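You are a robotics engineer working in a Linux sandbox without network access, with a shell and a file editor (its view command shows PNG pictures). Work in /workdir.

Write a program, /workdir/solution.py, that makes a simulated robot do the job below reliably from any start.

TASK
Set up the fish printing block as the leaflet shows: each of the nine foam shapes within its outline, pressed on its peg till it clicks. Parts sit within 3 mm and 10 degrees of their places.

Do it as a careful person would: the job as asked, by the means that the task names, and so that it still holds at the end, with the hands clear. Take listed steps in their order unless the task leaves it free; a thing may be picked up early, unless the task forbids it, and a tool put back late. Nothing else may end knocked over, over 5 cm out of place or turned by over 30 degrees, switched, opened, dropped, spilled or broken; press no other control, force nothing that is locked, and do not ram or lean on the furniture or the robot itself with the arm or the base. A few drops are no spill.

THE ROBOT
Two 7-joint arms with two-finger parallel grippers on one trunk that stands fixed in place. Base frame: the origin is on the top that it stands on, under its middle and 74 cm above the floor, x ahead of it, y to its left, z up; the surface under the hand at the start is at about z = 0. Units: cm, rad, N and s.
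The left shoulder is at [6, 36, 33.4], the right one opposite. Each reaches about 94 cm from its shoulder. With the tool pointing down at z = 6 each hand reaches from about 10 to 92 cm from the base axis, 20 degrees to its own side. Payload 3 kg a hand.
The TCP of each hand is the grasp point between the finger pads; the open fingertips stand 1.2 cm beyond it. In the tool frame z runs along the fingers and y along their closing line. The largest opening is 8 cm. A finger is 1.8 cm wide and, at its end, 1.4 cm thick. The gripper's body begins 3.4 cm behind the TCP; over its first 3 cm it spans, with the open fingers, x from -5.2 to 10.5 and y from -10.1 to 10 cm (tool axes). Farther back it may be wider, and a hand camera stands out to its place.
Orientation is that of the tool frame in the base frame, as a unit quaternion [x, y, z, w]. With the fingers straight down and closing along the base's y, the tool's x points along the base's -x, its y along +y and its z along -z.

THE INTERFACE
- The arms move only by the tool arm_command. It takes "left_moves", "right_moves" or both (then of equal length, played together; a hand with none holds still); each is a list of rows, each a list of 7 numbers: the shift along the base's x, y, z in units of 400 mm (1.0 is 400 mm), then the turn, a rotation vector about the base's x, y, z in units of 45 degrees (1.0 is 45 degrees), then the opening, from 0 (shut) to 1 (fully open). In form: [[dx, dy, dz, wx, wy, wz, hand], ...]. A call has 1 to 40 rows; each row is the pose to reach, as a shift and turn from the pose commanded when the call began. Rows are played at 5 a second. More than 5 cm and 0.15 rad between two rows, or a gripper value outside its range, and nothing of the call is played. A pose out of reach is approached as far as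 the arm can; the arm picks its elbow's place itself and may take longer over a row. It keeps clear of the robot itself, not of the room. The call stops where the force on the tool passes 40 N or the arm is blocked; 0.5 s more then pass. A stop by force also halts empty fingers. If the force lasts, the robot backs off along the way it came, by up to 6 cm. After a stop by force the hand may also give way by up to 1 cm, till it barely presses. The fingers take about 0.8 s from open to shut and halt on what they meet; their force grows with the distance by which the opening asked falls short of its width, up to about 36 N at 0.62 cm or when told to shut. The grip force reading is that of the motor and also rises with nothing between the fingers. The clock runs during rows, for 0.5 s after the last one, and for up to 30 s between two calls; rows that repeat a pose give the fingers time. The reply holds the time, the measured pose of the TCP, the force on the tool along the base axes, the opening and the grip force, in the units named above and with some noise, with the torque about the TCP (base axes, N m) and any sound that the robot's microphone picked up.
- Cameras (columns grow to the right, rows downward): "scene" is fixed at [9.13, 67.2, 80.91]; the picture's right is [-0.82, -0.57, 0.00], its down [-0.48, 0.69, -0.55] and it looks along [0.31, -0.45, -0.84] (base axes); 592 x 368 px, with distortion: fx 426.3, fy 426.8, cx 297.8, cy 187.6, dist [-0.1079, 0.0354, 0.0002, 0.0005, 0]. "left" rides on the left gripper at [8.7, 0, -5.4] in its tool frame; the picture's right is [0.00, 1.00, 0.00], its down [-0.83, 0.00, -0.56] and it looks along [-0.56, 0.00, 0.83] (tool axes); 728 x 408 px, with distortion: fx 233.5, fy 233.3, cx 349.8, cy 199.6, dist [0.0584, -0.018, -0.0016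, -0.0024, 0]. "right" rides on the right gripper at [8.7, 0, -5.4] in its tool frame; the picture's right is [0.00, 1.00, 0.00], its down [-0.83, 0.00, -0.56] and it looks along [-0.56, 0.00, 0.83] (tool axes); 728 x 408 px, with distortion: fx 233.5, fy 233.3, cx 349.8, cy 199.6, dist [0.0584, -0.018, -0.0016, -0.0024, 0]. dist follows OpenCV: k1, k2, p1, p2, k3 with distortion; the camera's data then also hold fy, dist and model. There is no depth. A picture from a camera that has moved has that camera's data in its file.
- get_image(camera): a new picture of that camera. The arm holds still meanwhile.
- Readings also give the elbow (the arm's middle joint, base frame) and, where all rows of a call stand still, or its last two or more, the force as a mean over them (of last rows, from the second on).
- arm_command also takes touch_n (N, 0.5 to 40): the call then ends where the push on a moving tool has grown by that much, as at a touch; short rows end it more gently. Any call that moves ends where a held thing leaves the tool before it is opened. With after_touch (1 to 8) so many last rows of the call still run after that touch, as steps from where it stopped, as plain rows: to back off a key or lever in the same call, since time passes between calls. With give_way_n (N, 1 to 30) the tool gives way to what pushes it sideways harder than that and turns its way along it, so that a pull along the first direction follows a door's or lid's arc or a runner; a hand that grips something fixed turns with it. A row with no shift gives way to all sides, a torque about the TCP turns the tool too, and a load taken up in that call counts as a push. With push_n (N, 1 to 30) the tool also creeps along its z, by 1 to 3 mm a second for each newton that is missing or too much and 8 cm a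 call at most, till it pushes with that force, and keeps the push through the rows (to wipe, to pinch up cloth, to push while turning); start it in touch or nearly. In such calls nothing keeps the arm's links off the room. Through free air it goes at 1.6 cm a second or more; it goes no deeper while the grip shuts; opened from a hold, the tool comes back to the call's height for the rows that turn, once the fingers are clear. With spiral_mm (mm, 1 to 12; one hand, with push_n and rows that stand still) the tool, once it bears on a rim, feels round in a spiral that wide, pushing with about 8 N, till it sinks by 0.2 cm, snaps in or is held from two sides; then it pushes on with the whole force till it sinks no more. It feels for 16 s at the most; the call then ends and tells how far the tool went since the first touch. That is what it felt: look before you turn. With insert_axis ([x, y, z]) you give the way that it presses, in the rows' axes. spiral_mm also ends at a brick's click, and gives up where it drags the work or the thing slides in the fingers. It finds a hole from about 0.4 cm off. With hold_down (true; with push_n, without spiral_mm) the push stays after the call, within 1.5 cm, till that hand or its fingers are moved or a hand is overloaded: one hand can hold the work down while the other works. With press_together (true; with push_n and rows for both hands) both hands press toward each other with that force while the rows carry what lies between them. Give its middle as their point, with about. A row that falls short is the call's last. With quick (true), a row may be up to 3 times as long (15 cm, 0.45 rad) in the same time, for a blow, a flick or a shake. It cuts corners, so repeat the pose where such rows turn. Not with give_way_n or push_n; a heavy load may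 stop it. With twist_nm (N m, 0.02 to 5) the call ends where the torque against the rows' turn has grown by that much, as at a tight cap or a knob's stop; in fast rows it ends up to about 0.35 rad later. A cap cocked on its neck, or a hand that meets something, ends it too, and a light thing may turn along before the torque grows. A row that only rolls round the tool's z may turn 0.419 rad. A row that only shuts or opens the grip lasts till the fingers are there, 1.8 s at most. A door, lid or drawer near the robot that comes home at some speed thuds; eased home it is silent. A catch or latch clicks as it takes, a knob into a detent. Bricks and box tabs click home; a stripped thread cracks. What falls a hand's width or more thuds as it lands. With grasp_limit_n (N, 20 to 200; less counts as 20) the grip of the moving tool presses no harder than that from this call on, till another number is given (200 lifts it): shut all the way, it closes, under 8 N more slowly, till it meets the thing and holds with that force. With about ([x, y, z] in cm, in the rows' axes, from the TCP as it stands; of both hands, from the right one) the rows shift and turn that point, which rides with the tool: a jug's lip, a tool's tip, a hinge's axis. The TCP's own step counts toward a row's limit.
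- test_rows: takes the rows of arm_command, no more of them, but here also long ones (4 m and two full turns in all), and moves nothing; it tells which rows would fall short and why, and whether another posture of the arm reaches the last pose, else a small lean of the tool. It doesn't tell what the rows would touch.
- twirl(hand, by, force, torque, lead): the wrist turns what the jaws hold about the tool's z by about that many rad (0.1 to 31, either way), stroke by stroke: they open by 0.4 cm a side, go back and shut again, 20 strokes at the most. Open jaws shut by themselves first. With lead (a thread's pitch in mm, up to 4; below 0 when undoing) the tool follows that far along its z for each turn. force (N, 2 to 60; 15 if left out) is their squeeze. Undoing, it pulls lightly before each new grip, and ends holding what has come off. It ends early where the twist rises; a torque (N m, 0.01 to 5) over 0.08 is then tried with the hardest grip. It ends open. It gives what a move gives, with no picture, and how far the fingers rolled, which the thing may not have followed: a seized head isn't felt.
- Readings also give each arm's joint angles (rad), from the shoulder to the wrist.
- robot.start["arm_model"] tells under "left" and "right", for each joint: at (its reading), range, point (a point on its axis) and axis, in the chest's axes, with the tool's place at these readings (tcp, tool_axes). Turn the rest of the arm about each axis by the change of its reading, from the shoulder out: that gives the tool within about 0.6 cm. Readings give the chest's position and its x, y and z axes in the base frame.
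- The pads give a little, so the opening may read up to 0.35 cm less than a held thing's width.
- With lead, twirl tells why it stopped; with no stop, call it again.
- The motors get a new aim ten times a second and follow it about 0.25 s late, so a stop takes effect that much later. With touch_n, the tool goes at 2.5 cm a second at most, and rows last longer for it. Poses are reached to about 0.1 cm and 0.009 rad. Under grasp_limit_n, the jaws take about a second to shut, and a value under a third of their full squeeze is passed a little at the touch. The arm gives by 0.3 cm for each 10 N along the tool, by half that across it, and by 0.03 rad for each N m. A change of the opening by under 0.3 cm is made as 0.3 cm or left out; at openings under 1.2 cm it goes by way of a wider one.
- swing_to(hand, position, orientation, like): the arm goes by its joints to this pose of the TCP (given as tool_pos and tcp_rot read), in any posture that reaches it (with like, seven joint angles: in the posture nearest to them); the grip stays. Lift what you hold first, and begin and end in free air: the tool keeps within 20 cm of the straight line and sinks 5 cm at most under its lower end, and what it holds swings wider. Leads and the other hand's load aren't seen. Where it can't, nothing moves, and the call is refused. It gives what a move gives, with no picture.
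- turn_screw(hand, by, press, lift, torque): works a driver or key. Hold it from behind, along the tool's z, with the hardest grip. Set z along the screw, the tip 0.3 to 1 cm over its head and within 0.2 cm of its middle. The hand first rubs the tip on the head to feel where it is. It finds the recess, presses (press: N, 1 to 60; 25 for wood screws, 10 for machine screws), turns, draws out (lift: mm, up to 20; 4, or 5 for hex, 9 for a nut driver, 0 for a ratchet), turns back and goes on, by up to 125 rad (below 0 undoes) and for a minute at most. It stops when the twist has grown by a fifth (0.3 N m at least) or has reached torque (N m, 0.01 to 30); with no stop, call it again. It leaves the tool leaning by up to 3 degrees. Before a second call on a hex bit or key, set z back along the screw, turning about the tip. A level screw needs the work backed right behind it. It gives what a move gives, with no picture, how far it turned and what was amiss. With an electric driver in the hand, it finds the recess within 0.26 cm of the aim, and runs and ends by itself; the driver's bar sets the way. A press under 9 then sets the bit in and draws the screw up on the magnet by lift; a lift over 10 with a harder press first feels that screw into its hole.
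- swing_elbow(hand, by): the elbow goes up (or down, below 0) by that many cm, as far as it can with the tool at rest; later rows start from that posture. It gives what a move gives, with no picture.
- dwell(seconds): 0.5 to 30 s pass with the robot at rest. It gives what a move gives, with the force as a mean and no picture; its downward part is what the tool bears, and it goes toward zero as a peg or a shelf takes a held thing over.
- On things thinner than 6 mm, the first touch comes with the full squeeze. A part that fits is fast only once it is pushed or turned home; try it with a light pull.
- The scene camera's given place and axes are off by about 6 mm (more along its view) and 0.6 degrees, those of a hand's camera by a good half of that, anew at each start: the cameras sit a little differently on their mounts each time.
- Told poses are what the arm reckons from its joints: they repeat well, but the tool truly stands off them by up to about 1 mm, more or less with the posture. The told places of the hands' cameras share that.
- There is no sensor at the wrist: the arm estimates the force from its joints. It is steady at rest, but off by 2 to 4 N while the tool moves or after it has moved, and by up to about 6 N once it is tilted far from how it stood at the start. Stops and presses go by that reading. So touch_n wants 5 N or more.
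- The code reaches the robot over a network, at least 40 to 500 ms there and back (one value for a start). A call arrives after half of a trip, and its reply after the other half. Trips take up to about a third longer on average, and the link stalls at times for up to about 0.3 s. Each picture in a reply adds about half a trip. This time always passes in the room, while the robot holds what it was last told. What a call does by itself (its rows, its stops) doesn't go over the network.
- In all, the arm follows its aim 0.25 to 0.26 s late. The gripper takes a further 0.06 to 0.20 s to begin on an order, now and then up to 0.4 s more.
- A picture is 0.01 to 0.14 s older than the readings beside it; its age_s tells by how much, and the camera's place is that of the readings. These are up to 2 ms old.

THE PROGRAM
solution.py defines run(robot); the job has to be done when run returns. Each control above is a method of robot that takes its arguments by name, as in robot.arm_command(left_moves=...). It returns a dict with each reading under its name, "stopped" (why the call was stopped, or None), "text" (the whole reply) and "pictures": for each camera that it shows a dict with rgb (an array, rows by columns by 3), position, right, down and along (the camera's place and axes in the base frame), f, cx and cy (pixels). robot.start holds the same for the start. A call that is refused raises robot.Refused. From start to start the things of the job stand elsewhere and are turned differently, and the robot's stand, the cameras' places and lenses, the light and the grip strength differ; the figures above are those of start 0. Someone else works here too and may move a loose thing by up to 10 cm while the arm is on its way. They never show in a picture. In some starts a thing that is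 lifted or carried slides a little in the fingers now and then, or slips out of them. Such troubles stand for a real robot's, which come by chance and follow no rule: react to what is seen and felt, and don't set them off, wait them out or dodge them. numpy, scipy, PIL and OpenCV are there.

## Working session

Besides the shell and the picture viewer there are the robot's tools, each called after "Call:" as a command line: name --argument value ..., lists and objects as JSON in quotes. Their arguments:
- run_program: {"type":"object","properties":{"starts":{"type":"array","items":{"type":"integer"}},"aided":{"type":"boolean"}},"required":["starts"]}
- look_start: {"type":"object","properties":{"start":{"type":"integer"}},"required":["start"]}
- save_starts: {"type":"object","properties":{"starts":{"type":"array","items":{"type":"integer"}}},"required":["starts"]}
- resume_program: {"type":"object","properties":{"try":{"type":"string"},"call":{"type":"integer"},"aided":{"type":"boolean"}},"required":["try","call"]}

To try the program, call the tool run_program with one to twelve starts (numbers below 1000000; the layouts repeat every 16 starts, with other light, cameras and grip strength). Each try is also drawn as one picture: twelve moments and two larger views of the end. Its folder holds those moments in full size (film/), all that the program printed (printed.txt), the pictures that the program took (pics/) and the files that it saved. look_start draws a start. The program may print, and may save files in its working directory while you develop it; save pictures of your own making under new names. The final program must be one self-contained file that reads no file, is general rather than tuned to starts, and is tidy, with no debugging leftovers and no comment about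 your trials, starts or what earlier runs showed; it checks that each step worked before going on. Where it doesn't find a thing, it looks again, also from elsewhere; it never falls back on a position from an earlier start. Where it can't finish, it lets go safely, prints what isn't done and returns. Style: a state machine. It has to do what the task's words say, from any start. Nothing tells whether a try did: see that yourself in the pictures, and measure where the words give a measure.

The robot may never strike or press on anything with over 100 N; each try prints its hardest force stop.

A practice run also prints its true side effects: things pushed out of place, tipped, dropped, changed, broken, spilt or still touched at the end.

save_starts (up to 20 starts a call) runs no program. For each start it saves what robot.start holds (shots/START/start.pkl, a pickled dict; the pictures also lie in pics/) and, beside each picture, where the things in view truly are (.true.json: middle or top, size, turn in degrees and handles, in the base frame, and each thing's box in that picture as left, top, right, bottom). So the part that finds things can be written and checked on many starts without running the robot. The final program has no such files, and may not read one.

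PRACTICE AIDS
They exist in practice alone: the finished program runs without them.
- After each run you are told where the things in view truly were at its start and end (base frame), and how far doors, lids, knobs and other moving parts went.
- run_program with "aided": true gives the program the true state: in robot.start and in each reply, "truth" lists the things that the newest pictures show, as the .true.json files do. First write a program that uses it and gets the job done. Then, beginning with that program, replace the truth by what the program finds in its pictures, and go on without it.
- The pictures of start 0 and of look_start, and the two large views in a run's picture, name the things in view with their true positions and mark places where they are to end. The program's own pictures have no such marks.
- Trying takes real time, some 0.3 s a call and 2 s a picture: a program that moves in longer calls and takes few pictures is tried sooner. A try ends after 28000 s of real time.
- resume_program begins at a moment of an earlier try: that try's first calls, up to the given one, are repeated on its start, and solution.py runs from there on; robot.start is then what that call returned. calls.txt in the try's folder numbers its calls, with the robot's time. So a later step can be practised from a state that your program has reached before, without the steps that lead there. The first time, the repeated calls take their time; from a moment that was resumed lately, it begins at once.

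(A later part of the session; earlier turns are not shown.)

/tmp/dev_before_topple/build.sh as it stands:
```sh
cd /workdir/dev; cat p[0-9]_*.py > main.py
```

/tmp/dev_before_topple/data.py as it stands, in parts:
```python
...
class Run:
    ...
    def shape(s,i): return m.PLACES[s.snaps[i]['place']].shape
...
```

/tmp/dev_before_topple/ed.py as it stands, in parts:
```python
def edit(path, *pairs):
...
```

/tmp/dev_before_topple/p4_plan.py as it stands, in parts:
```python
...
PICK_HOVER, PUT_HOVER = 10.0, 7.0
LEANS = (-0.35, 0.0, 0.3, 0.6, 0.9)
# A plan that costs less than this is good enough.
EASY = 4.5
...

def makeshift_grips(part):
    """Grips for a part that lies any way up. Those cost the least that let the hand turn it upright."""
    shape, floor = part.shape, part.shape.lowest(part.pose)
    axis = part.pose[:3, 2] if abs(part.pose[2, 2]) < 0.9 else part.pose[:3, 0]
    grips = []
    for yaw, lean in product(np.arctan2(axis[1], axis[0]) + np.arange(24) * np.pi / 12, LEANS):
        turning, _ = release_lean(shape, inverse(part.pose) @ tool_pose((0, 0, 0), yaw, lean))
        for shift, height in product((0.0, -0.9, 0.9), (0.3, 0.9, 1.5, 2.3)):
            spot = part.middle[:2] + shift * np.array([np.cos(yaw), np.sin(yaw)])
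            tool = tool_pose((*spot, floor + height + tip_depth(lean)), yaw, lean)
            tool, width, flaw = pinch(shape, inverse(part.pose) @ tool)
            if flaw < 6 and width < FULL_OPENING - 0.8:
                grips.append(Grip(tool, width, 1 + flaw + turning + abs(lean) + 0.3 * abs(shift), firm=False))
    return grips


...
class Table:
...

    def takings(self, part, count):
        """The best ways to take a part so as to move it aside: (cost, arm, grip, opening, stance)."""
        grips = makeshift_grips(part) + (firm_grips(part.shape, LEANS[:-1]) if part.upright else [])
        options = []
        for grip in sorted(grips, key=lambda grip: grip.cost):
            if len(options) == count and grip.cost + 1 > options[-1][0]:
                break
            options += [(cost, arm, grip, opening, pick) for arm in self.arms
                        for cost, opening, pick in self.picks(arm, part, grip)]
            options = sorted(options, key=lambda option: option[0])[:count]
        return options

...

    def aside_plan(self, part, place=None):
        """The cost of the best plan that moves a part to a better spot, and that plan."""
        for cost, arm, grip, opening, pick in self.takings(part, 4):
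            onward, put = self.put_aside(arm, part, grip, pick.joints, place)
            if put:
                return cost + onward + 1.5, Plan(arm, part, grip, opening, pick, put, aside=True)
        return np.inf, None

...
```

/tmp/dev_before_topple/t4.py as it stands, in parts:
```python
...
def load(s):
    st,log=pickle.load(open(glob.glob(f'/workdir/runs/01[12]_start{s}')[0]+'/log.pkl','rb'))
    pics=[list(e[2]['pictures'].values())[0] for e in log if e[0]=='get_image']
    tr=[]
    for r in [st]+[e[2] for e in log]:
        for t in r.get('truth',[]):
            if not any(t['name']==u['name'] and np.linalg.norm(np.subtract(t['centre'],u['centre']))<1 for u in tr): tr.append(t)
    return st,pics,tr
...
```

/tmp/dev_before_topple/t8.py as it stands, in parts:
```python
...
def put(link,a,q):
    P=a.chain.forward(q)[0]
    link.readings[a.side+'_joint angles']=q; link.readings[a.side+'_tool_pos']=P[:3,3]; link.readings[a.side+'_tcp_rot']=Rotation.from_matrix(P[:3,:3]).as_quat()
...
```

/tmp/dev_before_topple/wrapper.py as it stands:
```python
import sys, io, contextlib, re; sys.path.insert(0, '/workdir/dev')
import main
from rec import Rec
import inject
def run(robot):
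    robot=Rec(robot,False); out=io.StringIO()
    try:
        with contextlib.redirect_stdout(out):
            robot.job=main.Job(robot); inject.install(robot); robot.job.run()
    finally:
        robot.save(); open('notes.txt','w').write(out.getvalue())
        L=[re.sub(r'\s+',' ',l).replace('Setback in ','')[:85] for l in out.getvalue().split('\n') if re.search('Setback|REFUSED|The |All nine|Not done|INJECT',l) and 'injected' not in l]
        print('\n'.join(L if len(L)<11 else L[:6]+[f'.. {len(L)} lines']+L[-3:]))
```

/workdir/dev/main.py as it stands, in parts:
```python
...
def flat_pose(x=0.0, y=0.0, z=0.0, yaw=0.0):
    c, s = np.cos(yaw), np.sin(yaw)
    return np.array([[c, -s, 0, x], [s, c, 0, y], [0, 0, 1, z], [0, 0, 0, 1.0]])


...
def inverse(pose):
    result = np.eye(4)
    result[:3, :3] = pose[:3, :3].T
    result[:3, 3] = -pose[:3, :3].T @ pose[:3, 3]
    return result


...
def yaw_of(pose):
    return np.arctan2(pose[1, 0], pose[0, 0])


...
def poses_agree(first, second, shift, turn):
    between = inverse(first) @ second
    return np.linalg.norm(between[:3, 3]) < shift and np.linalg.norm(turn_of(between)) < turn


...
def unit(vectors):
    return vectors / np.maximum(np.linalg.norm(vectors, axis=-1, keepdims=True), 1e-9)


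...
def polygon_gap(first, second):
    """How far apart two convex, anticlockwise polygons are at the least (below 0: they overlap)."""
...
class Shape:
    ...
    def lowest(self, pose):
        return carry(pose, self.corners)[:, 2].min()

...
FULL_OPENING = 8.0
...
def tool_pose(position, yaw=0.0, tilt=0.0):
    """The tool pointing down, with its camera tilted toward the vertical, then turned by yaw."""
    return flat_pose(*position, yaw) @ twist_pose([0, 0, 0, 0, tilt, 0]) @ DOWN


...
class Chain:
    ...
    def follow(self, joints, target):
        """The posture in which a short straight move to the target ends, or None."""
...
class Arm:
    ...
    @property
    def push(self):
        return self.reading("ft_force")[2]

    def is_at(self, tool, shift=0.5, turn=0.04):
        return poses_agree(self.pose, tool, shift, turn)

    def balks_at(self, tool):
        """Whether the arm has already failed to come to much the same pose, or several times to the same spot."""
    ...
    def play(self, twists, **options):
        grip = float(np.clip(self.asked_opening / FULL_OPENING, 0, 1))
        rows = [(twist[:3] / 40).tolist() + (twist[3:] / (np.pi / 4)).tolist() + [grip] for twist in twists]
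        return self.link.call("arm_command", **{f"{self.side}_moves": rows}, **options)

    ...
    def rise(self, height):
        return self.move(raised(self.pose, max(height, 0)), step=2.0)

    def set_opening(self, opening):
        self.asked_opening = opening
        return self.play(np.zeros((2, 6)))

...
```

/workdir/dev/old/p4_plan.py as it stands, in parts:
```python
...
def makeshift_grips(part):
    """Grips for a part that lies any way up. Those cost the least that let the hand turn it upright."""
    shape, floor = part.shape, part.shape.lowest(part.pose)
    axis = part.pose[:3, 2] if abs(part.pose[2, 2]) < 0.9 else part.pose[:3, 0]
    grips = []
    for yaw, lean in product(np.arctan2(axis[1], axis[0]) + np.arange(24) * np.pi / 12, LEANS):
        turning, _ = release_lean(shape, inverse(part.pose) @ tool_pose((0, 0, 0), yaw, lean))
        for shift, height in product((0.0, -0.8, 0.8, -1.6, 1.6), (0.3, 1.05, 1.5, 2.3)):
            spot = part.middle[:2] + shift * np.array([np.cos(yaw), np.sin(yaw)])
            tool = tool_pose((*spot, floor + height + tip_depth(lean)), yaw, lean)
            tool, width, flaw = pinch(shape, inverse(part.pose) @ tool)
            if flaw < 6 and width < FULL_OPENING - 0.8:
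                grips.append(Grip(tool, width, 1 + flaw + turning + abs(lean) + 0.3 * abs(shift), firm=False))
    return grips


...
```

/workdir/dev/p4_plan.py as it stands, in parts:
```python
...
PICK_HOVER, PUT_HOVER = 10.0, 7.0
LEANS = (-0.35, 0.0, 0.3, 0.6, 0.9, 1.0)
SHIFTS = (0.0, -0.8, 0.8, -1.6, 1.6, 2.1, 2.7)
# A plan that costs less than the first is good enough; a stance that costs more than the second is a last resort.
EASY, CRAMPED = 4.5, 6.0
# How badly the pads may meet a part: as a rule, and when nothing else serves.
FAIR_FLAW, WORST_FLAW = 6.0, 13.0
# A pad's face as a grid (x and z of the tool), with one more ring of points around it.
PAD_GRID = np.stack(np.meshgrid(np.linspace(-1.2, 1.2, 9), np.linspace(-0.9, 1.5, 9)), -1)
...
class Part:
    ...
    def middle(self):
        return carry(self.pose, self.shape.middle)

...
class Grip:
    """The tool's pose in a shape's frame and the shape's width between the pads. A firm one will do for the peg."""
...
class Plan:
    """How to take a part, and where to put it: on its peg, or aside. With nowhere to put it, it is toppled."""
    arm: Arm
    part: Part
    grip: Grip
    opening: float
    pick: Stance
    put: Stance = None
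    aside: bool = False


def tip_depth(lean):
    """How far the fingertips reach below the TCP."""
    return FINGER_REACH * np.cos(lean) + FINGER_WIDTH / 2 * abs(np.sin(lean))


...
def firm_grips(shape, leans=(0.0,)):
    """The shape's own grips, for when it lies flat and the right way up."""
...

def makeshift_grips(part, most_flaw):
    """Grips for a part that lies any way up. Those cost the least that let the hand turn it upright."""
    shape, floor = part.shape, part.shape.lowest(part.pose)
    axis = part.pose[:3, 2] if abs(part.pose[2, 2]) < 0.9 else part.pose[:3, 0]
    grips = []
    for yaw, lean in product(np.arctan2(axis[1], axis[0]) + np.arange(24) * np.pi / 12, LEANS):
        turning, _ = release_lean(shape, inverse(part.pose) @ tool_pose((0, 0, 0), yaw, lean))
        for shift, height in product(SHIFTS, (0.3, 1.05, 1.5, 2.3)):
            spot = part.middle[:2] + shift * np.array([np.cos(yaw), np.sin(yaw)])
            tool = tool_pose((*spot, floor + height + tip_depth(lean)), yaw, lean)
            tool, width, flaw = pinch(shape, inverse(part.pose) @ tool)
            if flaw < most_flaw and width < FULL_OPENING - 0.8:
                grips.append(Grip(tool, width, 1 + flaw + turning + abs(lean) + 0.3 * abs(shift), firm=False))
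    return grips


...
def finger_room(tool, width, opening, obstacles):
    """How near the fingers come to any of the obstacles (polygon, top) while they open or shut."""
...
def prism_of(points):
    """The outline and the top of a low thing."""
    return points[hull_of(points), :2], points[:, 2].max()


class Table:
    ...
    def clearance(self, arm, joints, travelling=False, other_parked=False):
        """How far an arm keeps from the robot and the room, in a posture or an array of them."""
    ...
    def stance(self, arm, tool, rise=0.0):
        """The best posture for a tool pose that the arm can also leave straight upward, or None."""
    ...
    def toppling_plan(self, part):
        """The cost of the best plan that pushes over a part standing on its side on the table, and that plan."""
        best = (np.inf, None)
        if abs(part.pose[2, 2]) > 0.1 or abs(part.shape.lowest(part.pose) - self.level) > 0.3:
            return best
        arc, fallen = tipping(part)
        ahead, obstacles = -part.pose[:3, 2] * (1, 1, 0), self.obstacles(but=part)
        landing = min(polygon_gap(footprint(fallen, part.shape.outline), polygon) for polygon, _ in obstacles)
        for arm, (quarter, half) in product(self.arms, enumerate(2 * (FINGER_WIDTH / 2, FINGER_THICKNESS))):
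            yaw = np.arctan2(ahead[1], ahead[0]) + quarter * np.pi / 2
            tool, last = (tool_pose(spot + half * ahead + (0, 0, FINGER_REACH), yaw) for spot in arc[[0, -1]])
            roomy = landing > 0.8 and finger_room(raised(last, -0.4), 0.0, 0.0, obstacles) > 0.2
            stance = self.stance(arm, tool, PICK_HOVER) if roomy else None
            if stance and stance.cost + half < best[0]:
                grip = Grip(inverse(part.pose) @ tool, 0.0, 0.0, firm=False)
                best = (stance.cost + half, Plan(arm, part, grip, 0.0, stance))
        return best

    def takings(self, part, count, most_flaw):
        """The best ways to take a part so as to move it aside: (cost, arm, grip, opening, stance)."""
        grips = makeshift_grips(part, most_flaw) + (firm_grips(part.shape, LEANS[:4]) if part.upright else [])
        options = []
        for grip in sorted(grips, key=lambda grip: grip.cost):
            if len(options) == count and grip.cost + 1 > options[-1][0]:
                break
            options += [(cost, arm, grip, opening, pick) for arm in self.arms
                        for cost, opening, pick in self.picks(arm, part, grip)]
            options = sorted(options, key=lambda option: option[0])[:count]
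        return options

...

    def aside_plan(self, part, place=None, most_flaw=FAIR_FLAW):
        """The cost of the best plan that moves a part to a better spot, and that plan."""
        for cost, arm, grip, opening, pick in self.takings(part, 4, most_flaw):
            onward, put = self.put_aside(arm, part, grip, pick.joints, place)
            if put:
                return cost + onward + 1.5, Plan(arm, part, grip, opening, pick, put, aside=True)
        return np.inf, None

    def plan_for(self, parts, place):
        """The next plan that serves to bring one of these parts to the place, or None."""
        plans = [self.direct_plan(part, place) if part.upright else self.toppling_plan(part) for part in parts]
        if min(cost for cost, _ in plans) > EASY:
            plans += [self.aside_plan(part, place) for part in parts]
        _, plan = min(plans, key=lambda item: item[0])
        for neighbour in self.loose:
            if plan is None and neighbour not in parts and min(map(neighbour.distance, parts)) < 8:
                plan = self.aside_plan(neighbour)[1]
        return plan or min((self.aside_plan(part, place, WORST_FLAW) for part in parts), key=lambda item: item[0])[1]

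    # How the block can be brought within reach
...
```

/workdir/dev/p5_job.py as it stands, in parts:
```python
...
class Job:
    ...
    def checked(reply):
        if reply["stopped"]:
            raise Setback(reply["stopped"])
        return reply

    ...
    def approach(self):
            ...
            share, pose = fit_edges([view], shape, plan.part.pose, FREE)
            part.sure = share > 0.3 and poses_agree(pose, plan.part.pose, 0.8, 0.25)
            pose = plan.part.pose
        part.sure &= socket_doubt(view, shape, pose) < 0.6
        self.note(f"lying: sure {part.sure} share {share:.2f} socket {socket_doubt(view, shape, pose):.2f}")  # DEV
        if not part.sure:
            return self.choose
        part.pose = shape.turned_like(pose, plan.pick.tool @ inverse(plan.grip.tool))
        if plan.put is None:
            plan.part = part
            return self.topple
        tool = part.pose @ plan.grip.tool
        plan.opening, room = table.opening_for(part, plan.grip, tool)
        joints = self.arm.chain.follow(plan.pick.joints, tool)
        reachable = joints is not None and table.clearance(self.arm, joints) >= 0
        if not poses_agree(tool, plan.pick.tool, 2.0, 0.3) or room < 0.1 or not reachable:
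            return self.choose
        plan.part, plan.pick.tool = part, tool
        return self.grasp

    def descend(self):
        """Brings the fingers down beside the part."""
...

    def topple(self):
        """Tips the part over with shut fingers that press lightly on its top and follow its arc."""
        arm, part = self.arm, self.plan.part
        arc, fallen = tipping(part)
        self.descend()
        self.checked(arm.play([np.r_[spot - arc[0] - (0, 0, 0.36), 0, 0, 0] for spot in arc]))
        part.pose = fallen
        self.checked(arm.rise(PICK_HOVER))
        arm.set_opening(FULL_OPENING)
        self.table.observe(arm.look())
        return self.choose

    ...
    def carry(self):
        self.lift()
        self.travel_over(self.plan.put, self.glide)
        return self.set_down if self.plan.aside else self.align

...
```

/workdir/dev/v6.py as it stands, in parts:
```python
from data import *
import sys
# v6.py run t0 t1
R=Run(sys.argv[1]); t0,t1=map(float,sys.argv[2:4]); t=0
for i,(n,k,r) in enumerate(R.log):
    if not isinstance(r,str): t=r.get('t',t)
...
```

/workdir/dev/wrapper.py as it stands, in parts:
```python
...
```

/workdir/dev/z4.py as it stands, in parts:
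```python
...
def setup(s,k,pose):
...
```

```bash
cd /workdir/dev && python v6.py 035_start209 185 280 2>&1 | cut -c1-250 | grep -v swing | head -50; grep -v "pic\|swing\|arm_c" ../runs/035_start209/notes.txt | head -20 | cut -c1-200; cat show.py | head -30
```

```text
34 pic approach
35 arm_c l 5 194.9 ask [ 0.2 -0.3 -6.9] [18.47, 36.04, 4.89] F [-2.2, -3.7, 1.4] op 5.91 q [-0.04  0.27  0.11  2.86 -0.13  1.02  0.04]   []
36 arm_c l 4 196.9 ask [ 0.  -0.1 -3. ] [18.54, 35.93, 1.93] F [-1.4, -2.5, 2.5] op 5.91 q [-0.04  0.39  0.09  2.83 -0.15  0.93  0.05]   []
37 arm_c l 2 198.7 ask [0. 0. 0.] [18.73, 35.82, 1.91] F [3.4, -2.8, 3.7] op 0.0 q [-0.04  0.39  0.1   2.82 -0.14  0.93  0.05]   []
38 arm_c l 7 200.9 ask [ 0.   0.  12.6] [18.44, 35.93, 14.45] F [-0.1, -2.4, -0.8] op 0.0 q [-0.03 -0.15  0.13  2.92 -0.04  1.36 -0.05]   []
39 arm_c l 2 202.9 ask [0. 0. 0.] [18.46, 35.93, 14.43] F [0.1, -2.5, -0.8] op 7.98 q [-0.03 -0.15  0.13  2.92 -0.04  1.37 -0.05]   []
40 pic recover
43 pic locate
46 pic locate
48 pic approach
49 arm_c l 5 231.4 ask [-0.3  0.  -7. ] [17.68, 37.03, 4.84] F [-4.1, -1.6, 0.6] op 5.5 q [-0.15  0.26  0.04  2.88 -0.    1.    0.02]   []
50 arm_c l 4 233.4 ask [-0.1 -0.  -3. ] [17.59, 36.96, 1.92] F [-3.2, -2.2, -1.0] op 5.5 q [-0.16  0.38  0.04  2.85 -0.    0.9   0.02]   []
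51 arm_c l 2 235.1 ask [0. 0. 0.] [18.6, 37.14, 2.22] F [15.3, 4.7, 9.5] op 0.0 q [-0.15  0.37  0.04  2.83 -0.01  0.92  0.02]   []
52 arm_c l 7 236.1 ask [ 0.   0.  12.3] [18.25, 37.12, 3.26] F [9.9, 2.2, 1.2] op 0.0 q [-0.16  0.33  0.04  2.85 -0.    0.95  0.02]   ["left hand out of reach, approached as far as the arm can: row 1 (row 1: the arm would meet the robot's body; short
53 arm_c l 2 238.4 ask [0. 0. 0.] [18.23, 37.1, 3.24] F [-2.1, -2.5, -0.2] op 8.0 q [-0.16  0.33  0.04  2.85 -0.    0.95  0.02]   []
54 pic recover
57 pic locate
60 pic locate
62 pic approach
63 arm_c l 5 268.0 ask [-0.4  0.2 -7. ] [17.73, 36.04, 4.88] F [-2.0, -2.4, 0.8] op 5.5 q [ 0.01  0.26  0.02  2.88 -0.04  1.    0.01]   []
64 arm_c l 4 270.4 ask [ 0.  0. -3.] [17.8, 36.09, 1.94] F [-2.2, -2.7, 0.6] op 5.5 q [-0.    0.39  0.02  2.84 -0.04  0.91  0.01] stopped in row 4 (left hand): the force on the tool changed by as much as was asked; the c  []
65 arm_c l 7 272.6 ask [ 0.   0.  12.6] [17.75, 36.06, 14.53] F [-3.4, -2.0, -1.1] op 5.5 q [ 0.   -0.17  0.03  2.94 -0.02  1.37 -0.02]   []
66 arm_c l 2 274.2 ask [0. 0. 0.] [17.77, 36.06, 14.5] F [-3.2, -2.1, -0.9] op 8.0 q [ 0.   -0.16  0.03  2.94 -0.02  1.37 -0.02]   []
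67 pic recover
70 pic locate
 122.4 s  clear_hands
 125.5 s  survey
 136.8 s  calibrate
 151.3 s  mount [0.04 0.46 1.07] level 0.15 misfit 0.26 views 4
 151.3 s  calibrate
 170.1 s  mount [-0.09  0.03 -0.55] level 0.10 misfit 0.28 views 4
 170.1 s  calibrate
 170.1 s  choose
 170.1 s  tail: left aside True at [16.5 36.6  0.1] grip 11.6 leans -1.00 -1.00
 170.1 s  approach
 192.5 s  lying: sure True share 0.84 socket 0.00
 192.5 s  grasp
 198.7 s  Setback in grasp: the fingers shut to 0.0 cm, not 3.5
 198.7 s  recover
 202.9 s  locate
 213.6 s  block found [-0.18 -0.09 -0.02]
 213.6 s  calibrate
 213.6 s  choose
 213.6 s  tail: left aside True at [15.5 36.6  0.1] grip 12.1 leans -1.00 -1.00
 213.6 s  approach
import sys,pickle,cv2,numpy as np
# show.py run idx[:cx,cy,half] ...
run=sys.argv[1]
import glob
run=glob.glob(f'/workdir/runs/{run}*')[0]
start,log=pickle.load(open(run+'/log.pkl','rb'))
ims=[]
for a in sys.argv[2:]:
    i,*crop=a.split(':'); p=list(log[int(i)][2]['pictures'].values())[0]; im=p['rgb'][:,:,::-1].copy()
    if crop:
        cx,cy,h=map(float,crop[0].split(',')); S=240/h
        im=cv2.warpAffine(im,np.array([[S,0,240-S*cx],[0,S,180-S*cy]]),(480,360),flags=cv2.INTER_CUBIC)
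    else: im=cv2.copyMakeBorder(cv2.resize(im,(480,269),interpolation=cv2.INTER_AREA),0,91 if any(':' in x for x in sys.argv[2:]) else 0,0,0,0)
    im=cv2.convertScaleAbs(im,alpha=min(2,110/im[:269].mean())); im=cv2.rotate(im,cv2.ROTATE_180); cv2.putText(im,i,(4,16),0,0.6,(0,255,255),2); ims.append(im)
n=min(3,len(ims))
while len(ims)%n: ims.append(ims[0]*0)
cv2.imwrite('/workdir/pics/a.png',np.vstack([np.hstack(ims[k:k+n]) for k in range(0,len(ims),n)]))
```

```bash
cd /workdir/dev && grep -n "DEV" p5_job.py | cut -c1-200; cat > e.py <<'E'
from ed import edit
edit('p4_plan.py',
 ('LEANS = (-0.35, 0.0, 0.3, 0.6, 0.9, 1.0)\nSHIFTS = (0.0, -0.8, 0.8, -1.6, 1.6, 2.1, 2.7)','LEANS = (-0.35, 0.0, 0.3, 0.6, 0.9)\nRAKE_LEANS, RAKE_STROKE = (0.0, 0.6, 1.0), 5.0'),
 ('product(SHIFTS, (0.3, 1.05, 1.5, 2.3))','product((0.0, -0.8, 0.8, -1.6, 1.6), (0.3, 1.05, 1.5, 2.3))'),
 ('firm_grips(part.shape, LEANS[:4])','firm_grips(part.shape, LEANS[:-1])'),
 ('''# How badly the pads may meet a part: as a rule, and when nothing else serves.
FAIR_FLAW, WORST_FLAW = 6.0, 13.0
''',''),
 ('def makeshift_grips(part, most_flaw):','def makeshift_grips(part):'),
 ('if flaw < most_flaw and','if flaw < 6 and'),
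 ('''    def takings(self, part, count, most_flaw):''','''    def takings(self, part, count):'''),
 ('makeshift_grips(part, most_flaw) + (','makeshift_grips(part) + ('),
 ('def aside_plan(self, part, place=None, most_flaw=FAIR_FLAW):','def aside_plan(self, part, place=None):'),
 ('self.takings(part, 4, most_flaw)','self.takings(part, 4)'),
 ('''        _, plan = min(plans, key=lambda item: item[0])
        for neighbour''','''        _, plan = min(plans, key=lambda item: item[0])
        for part in parts:
            plan = plan or self.raking_plan(part)
        for neighbour'''),
 ('''        return plan or min((self.aside_plan(part, place, WORST_FLAW) for part in parts), key=lambda item: item[0])[1]
''','''        return plan
'''),
 ('''    """How to take a part, and where to put it: on its peg, or aside. With nowhere to put it, it is toppled."""
''','''    """How to take a part, and where to put it: on its peg, or aside. Or the tool's shifts that push it to a pose."""
'''),
 ('''    aside: bool = False
''','''    aside: bool = False
    stroke: np.ndarray = None
    outcome: np.ndarray = None
'''),
 ('''        """The cost of the best plan that pushes over a part standing on its side on the table, and that plan."""
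''','''        """The cost of the best plan that tips over a part standing on its side, by shut fingers on its top, and it."""
'''),
 ('''                best = (stance.cost + half, Plan(arm, part, grip, 0.0, stance))
        return best
''','''                stroke = arc - arc[0] - (0, 0, 0.36)
                best = (stance.cost + half, Plan(arm, part, grip, 0.0, stance, stroke=stroke, outcome=fallen))
        return best

    def rakes(self, part):
        """The free strokes by which one open finger draws a part into the open: (cost, tool pose, stroke)."""
        outline, _ = prism_of(carry(part.pose, part.shape.corners))
        obstacles = self.obstacles(but=part)
        for yaw, side in product(np.arange(24) * np.pi / 12, (1, -1)):
            behind, along = flat_pose(yaw=yaw)[:3, :2].T * [[1], [side]]
            gaps = [min(polygon_gap(outline + length * along[:2], polygon) for polygon, _ in obstacles)
                    for length in np.linspace(0, RAKE_STROKE, 6)]
            if min(gaps) < min(gaps[0], 0.5) - 0.1 or gaps[-1] < gaps[0] + 0.5:
                continue
            offset = FULL_OPENING / 2 - 0.35 + ((outline - part.middle[:2]) @ along[:2]).min()
            for lean, shift in product(RAKE_LEANS, (0.0, 0.4, 0.8, 1.2, 1.6)):
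                x, y, _ = part.middle + offset * along + shift * behind
                tool = tool_pose((x, y, self.level + 0.3 + tip_depth(lean)), yaw, lean)
                halfway = flat_pose(*RAKE_STROKE / 2 * along) @ tool
                if finger_room(halfway, FULL_OPENING - RAKE_STROKE, FULL_OPENING + RAKE_STROKE, obstacles) > 0.15:
                    yield 4 * shift ** 2 + lean - min(gaps[-1], 4.0), tool, RAKE_STROKE * along

    def raking_plan(self, part):
        """A plan for a part that lies on the table where no grip can get at it, or None."""
        best = (np.inf, None)
        rakes = self.rakes(part) if abs(part.shape.lowest(part.pose) - self.level) < 0.3 else ()
        for (cost, tool, stroke), arm in product(sorted(rakes, key=lambda rake: rake[0]), self.arms):
            first = self.stance(arm, tool, PICK_HOVER) if cost < best[0] else None
            end = arm.chain.follow(first.joints, flat_pose(*stroke) @ tool) if first else None
            if end is not None and self.clearance(arm, end, other_parked=True) > 0.3 and cost + first.cost / 3 < best[0]:
                grip = Grip(inverse(part.pose) @ tool, 0.0, 0.0, firm=False)
                plan = Plan(arm, part, grip, FULL_OPENING, first, stroke=np.linspace(0, stroke, 11)[1:],
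                            outcome=flat_pose(*stroke) @ part.pose)
                best = (cost + first.cost / 3, plan)
        return best[1]
'''))
edit('p5_job.py',
 ('''        if plan.put is None:
            plan.part = part
            return self.topple
        tool = part.pose @ plan.grip.tool
''','''        tool = part.pose @ plan.grip.tool
        if plan.put is None:
            plan.part = part
            return self.push if poses_agree(tool, plan.pick.tool, 0.2, 0.1) else self.choose
'''),
 (('''    def topple(self):''','''        self.checked(arm.rise(PICK_HOVER))
        arm.set_opening(FULL_OPENING)
        self.table.observe'''),'''    def push(self):
        """Topples or rakes the part, and looks where it has gone."""
        arm, plan = self.arm, self.plan
        self.descend()
        self.checked(arm.play([np.r_[shift, 0, 0, 0] for shift in plan.stroke]))
        plan.part.pose = plan.outcome
'''))
E
python e.py; sh build.sh; grep -n "topple" *.py | grep -v "^main\|^x\|^e.py\|fallback" | cut -c1-150; cat > z6.py <<'E'
from z4 import *
B=pickle.load(open('bad1.pkl','rb'))+pickle.load(open('bad2.pkl','rb'))+[(17,1,flat_pose(16.6,36.4,0,np.radians(171)),0,1.2),(17,1,flat_pose(15.4,36.5,0,np.radians(186)),0,0)]
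if len(sys.argv)>1: B=B[int(sys.argv[1])::2]
for s,k,pose,lg,rg in B:
    link,T,part,pl=setup(s,k,pose); t0=time.time(); p=T.plan_for([part],pl)
    if p and p.stroke is not None: d='RAKE %s lean %.2f shift %.1f along %s stance %.1f'%(p.arm.side,-lean(p.pick.tool),-carry(inverse(p.pick.tool),part.middle*(1,1,0)+(0,0,p.pick.tool[2,3]))@p.pick.tool[:3,:3].T@unit(np.cross(p.stroke[-1],(0,0,1))),p.stroke[-1].round(1),p.pick.cost)
    else: d='NONE' if p is None else 'neighbour' if p.part is not part else '%s grip %.1f stance %.1f lean %.2f at %s put lean %.2f'%(p.arm.side,p.grip.cost,p.pick.cost,-lean(p.pick.tool),p.pick.tool[:3,3].round(1),-lean(p.put.tool))
    print(s,k,pl.shape.name,pose[:2,3].round(1),'%.0f'%np.degrees(yaw_of(pose)),'leaf %.1f robot %.1f'%(lg,rg),d,'%.0fs'%(time.time()-t0),flush=True)
E
export OMP_NUM_THREADS=1 OPENBLAS_NUM_THREADS=1; (python z6.py 0 > a.txt & python z6.py 1 > b.txt; wait); cat a.txt b.txt
```

```text
49:            self.state_name = state.__name__  # DEV
50:            self.note(state.__name__)  # DEV
54:                if not isinstance(setback, Setback): import traceback; print("Setback BUG", traceback.format_exc())  # DEV
149:        self.note("no glide" if rows is None else "glide fell short")  # DEV
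194:            self.note(f"block moved {(inverse(self.table.block) @ pose)[:3, 3].round(2)}")  # DEV
213:        self.note(f"held: share {share:.2f} {(inverse(part.pose) @ pose)[:3, 3].round(2)} {np.degrees(turn_of(inverse(part.pose) @ pose)).round(1)}")  # DEV
270:        self.note(f"mount {(inverse(arm.mount) @ mount)[:3, 3].round(2)} level {block[2, 3] - BOARD_HEIGHT:.2f} misfit {misfit:.2f} views {len(views)}")  # DEV
291:                self.note(f"block found {(inverse(self.table.block) @ pose)[:3, 3].round(2)}")  # DEV
339:            self.note(f"The block is pulled by {self.pull[2].round(1)} at {self.pull[1].tool[:2, 3].round(1)}")  # DEV
347:        self.note(f"{self.plan.part.shape.name}: {self.plan.arm.side} aside {self.plan.aside} at {self.plan.part.pose[:3, 3].round(1)} grip {self.plan.grip.cost:.1f} leans {np.arctan2(-self.plan.p
378:        self.note(f"examined: views {len(views)} share {share:.2f} at {carry(pose, shape.middle).round(2)} tilt {np.degrees(tilt_of(pose)):.0f} low {shape.lowest(pose):.2f}")  # DEV
408:        self.note(f"lying: sure {part.sure} share {share:.2f} socket {socket_doubt(view, shape, pose):.2f}")  # DEV
508:        self.note(f"lowered {(inverse(self.goal) @ self.held_part.pose)[:3, 3].round(2)} push {arm.push:.1f}")  # DEV
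541:        self.note(f"seat: {shows_at(view, place.shape, raised(self.table.block @ place.pose, 0.1)):.2f}")  # DEV
562:        self.note(f"pressed: {heard[-1]} push {arm.push:.1f} height {height:.2f}")  # DEV
614:                self.note(" ".join(f"{shows_at(view, place.shape, self.table.block @ place.pose):.2f}" for place in PLACES))  # DEV
w1.py:18:        if p.put is None: p.part.pose=tipping(p.part)[1]; seq.append('topple')
w10.py:8:        if n=='get_image' and R.snaps[i]['state']=='topple':
17 1 tail [15.1 31.8] 151 leaf 29.4 robot 0.7 NONE 5s
26 5 small fin [ 6.5 -2.8] -42 leaf 40.0 robot 0.8 NONE 5s
24 0 head [ 55.3 -22.2] 3 leaf 0.6 robot 41.5 left grip 3.7 stance 0.8 lean -0.35 at [ 55.3 -22.2   2.5] put lean -0.35 5s
26 5 small fin [ 6.2 -4.1] -50 leaf 40.3 robot 1.0 NONE 6s
23 8 bubble [ 66.9 -15.6] 49 leaf 1.8 robot 55.6 RAKE right lean 1.00 shift -0.4 along [-4.3 -2.5 -0. ] stance 1.7 6s
26 5 small fin [8.  0.2] -31 leaf 38.7 robot 1.7 NONE 6s
17 1 tail [15.9 32.7] 157 leaf 28.6 robot 1.2 RAKE left lean 1.00 shift -1.6 along [ 1.3 -4.8 -0. ] stance 5.5 6s
20 7 bubble [ 15.2 -32. ] -99 leaf 35.7 robot 1.5 RAKE right lean 1.00 shift -0.8 along [ 3.5 -3.5 -0. ] stance 5.5 5s
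29 0 head [ 51.8 -21.3] 87 leaf 1.0 robot 39.4 right grip 8.7 stance 1.7 lean 0.90 at [ 51.2 -22.    1.8] put lean 0.90 5s
17 1 tail [15.4 36.5] -174 leaf 0.0 robot 0.0 NONE 5s
26 5 small fin [ 6.1 -4.8] -52 leaf 40.4 robot 1.3 NONE 5s
22 3 red stripe [50.  -1.1] 88 leaf 0.6 robot 42.2 left grip 2.1 stance 0.8 lean 0.00 at [50.  -1.1  2.2] put lean 0.00 3s
23 3 red stripe [ 9.4 -4.9] 34 leaf 38.8 robot 2.6 NONE 6s
20 7 bubble [ 15.6 -34.4] -74 leaf 35.2 robot 1.3 RAKE right lean 1.00 shift -1.2 along [ 3.5 -3.5 -0. ] stance 1.1 6s
26 6 large fin [ 13.4 -29.4] 106 leaf 33.6 robot 1.0 RAKE right lean 1.00 shift -1.6 along [ 3.5 -3.5 -0. ] stance 7.5 5s
26 5 small fin [8.5 0.2] -46 leaf 38.1 robot 2.1 NONE 7s
20 7 bubble [ 14.8 -41. ] -102 leaf 35.9 robot 1.6 RAKE right lean 1.00 shift -0.4 along [ 0. -5. -0.] stance 4.8 6s
17 1 tail [16.1 33.5] -179 leaf 28.5 robot 0.8 RAKE left lean 1.00 shift -1.2 along [ 0. -5. -0.] stance 7.3 5s
17 1 tail [16.6 36.4] 171 leaf 0.0 robot 1.2 RAKE left lean 1.00 shift -1.2 along [ 2.5 -4.3 -0. ] stance 7.0 5s
```

```bash
cd /workdir && ls && ls dev | head -100 && wc -l dev/p*.py && cat dev/final.sh dev/devsol.sh
```

```text
dev
pics
runs
shots
solution.py
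start0
__pycache__
a.txt
align.pkl
b.txt
ba.pkl
ba.py
ba2.py
bad1.pkl
bad2.pkl
be.py
bh.py
build.sh
cam0.py
col.py
d.py
data.py
devsol.sh
e.py
ed.py
ex.py
exam.pkl
exlib.py
exp1.py
exp2.py
exp4.py
fallback_018.py
fallback_031.py
final.sh
he.py
held.pkl
held2.pkl
inject.py
lint.py
main.py
mkalign.py
mkex.py
mkheld.py
mosaic.py
ne.py
old
p1_model.py
p2_vision.py
p3_arm.py
p4_plan.py
p5_job.py
peg.py
rec.py
replay.py
show.py
slides.py
story.sh
swings.pkl
t1.py
t10.py
t11.py
t12.py
t13.py
t14.py
t15.py
t16.py
t17.py
t18.py
t19.py
t2.py
t20.py
t21.py
t22.py
t3.py
t4.py
t5.py
t6.py
t7.py
t8.py
t9.py
u1.py
u10.py
u2.py
u3.py
u4.py
u5.py
u6.py
u7.py
u8.py
u9.py
v1.py
v2.py
v3.py
v4.py
v5.py
v6.py
w1.py
w10.py
w2.py
w3.py
w4.py
w5.py
w6.py
w7.py
w8.py
w9.py
   247 dev/p1_model.py
   430 dev/p2_vision.py
   271 dev/p3_arm.py
   538 dev/p4_plan.py
   634 dev/p5_job.py
    20 dev/peg.py
  2140 total
cd /workdir/dev; sh build.sh; grep -v '# DEV$' main.py > /workdir/solution.py; python -c "import ast;ast.parse(open('/workdir/solution.py').read())"; wc -l /workdir/solution.py
cd /workdir/dev; sh build.sh; cp wrapper.py /workdir/solution.py
```

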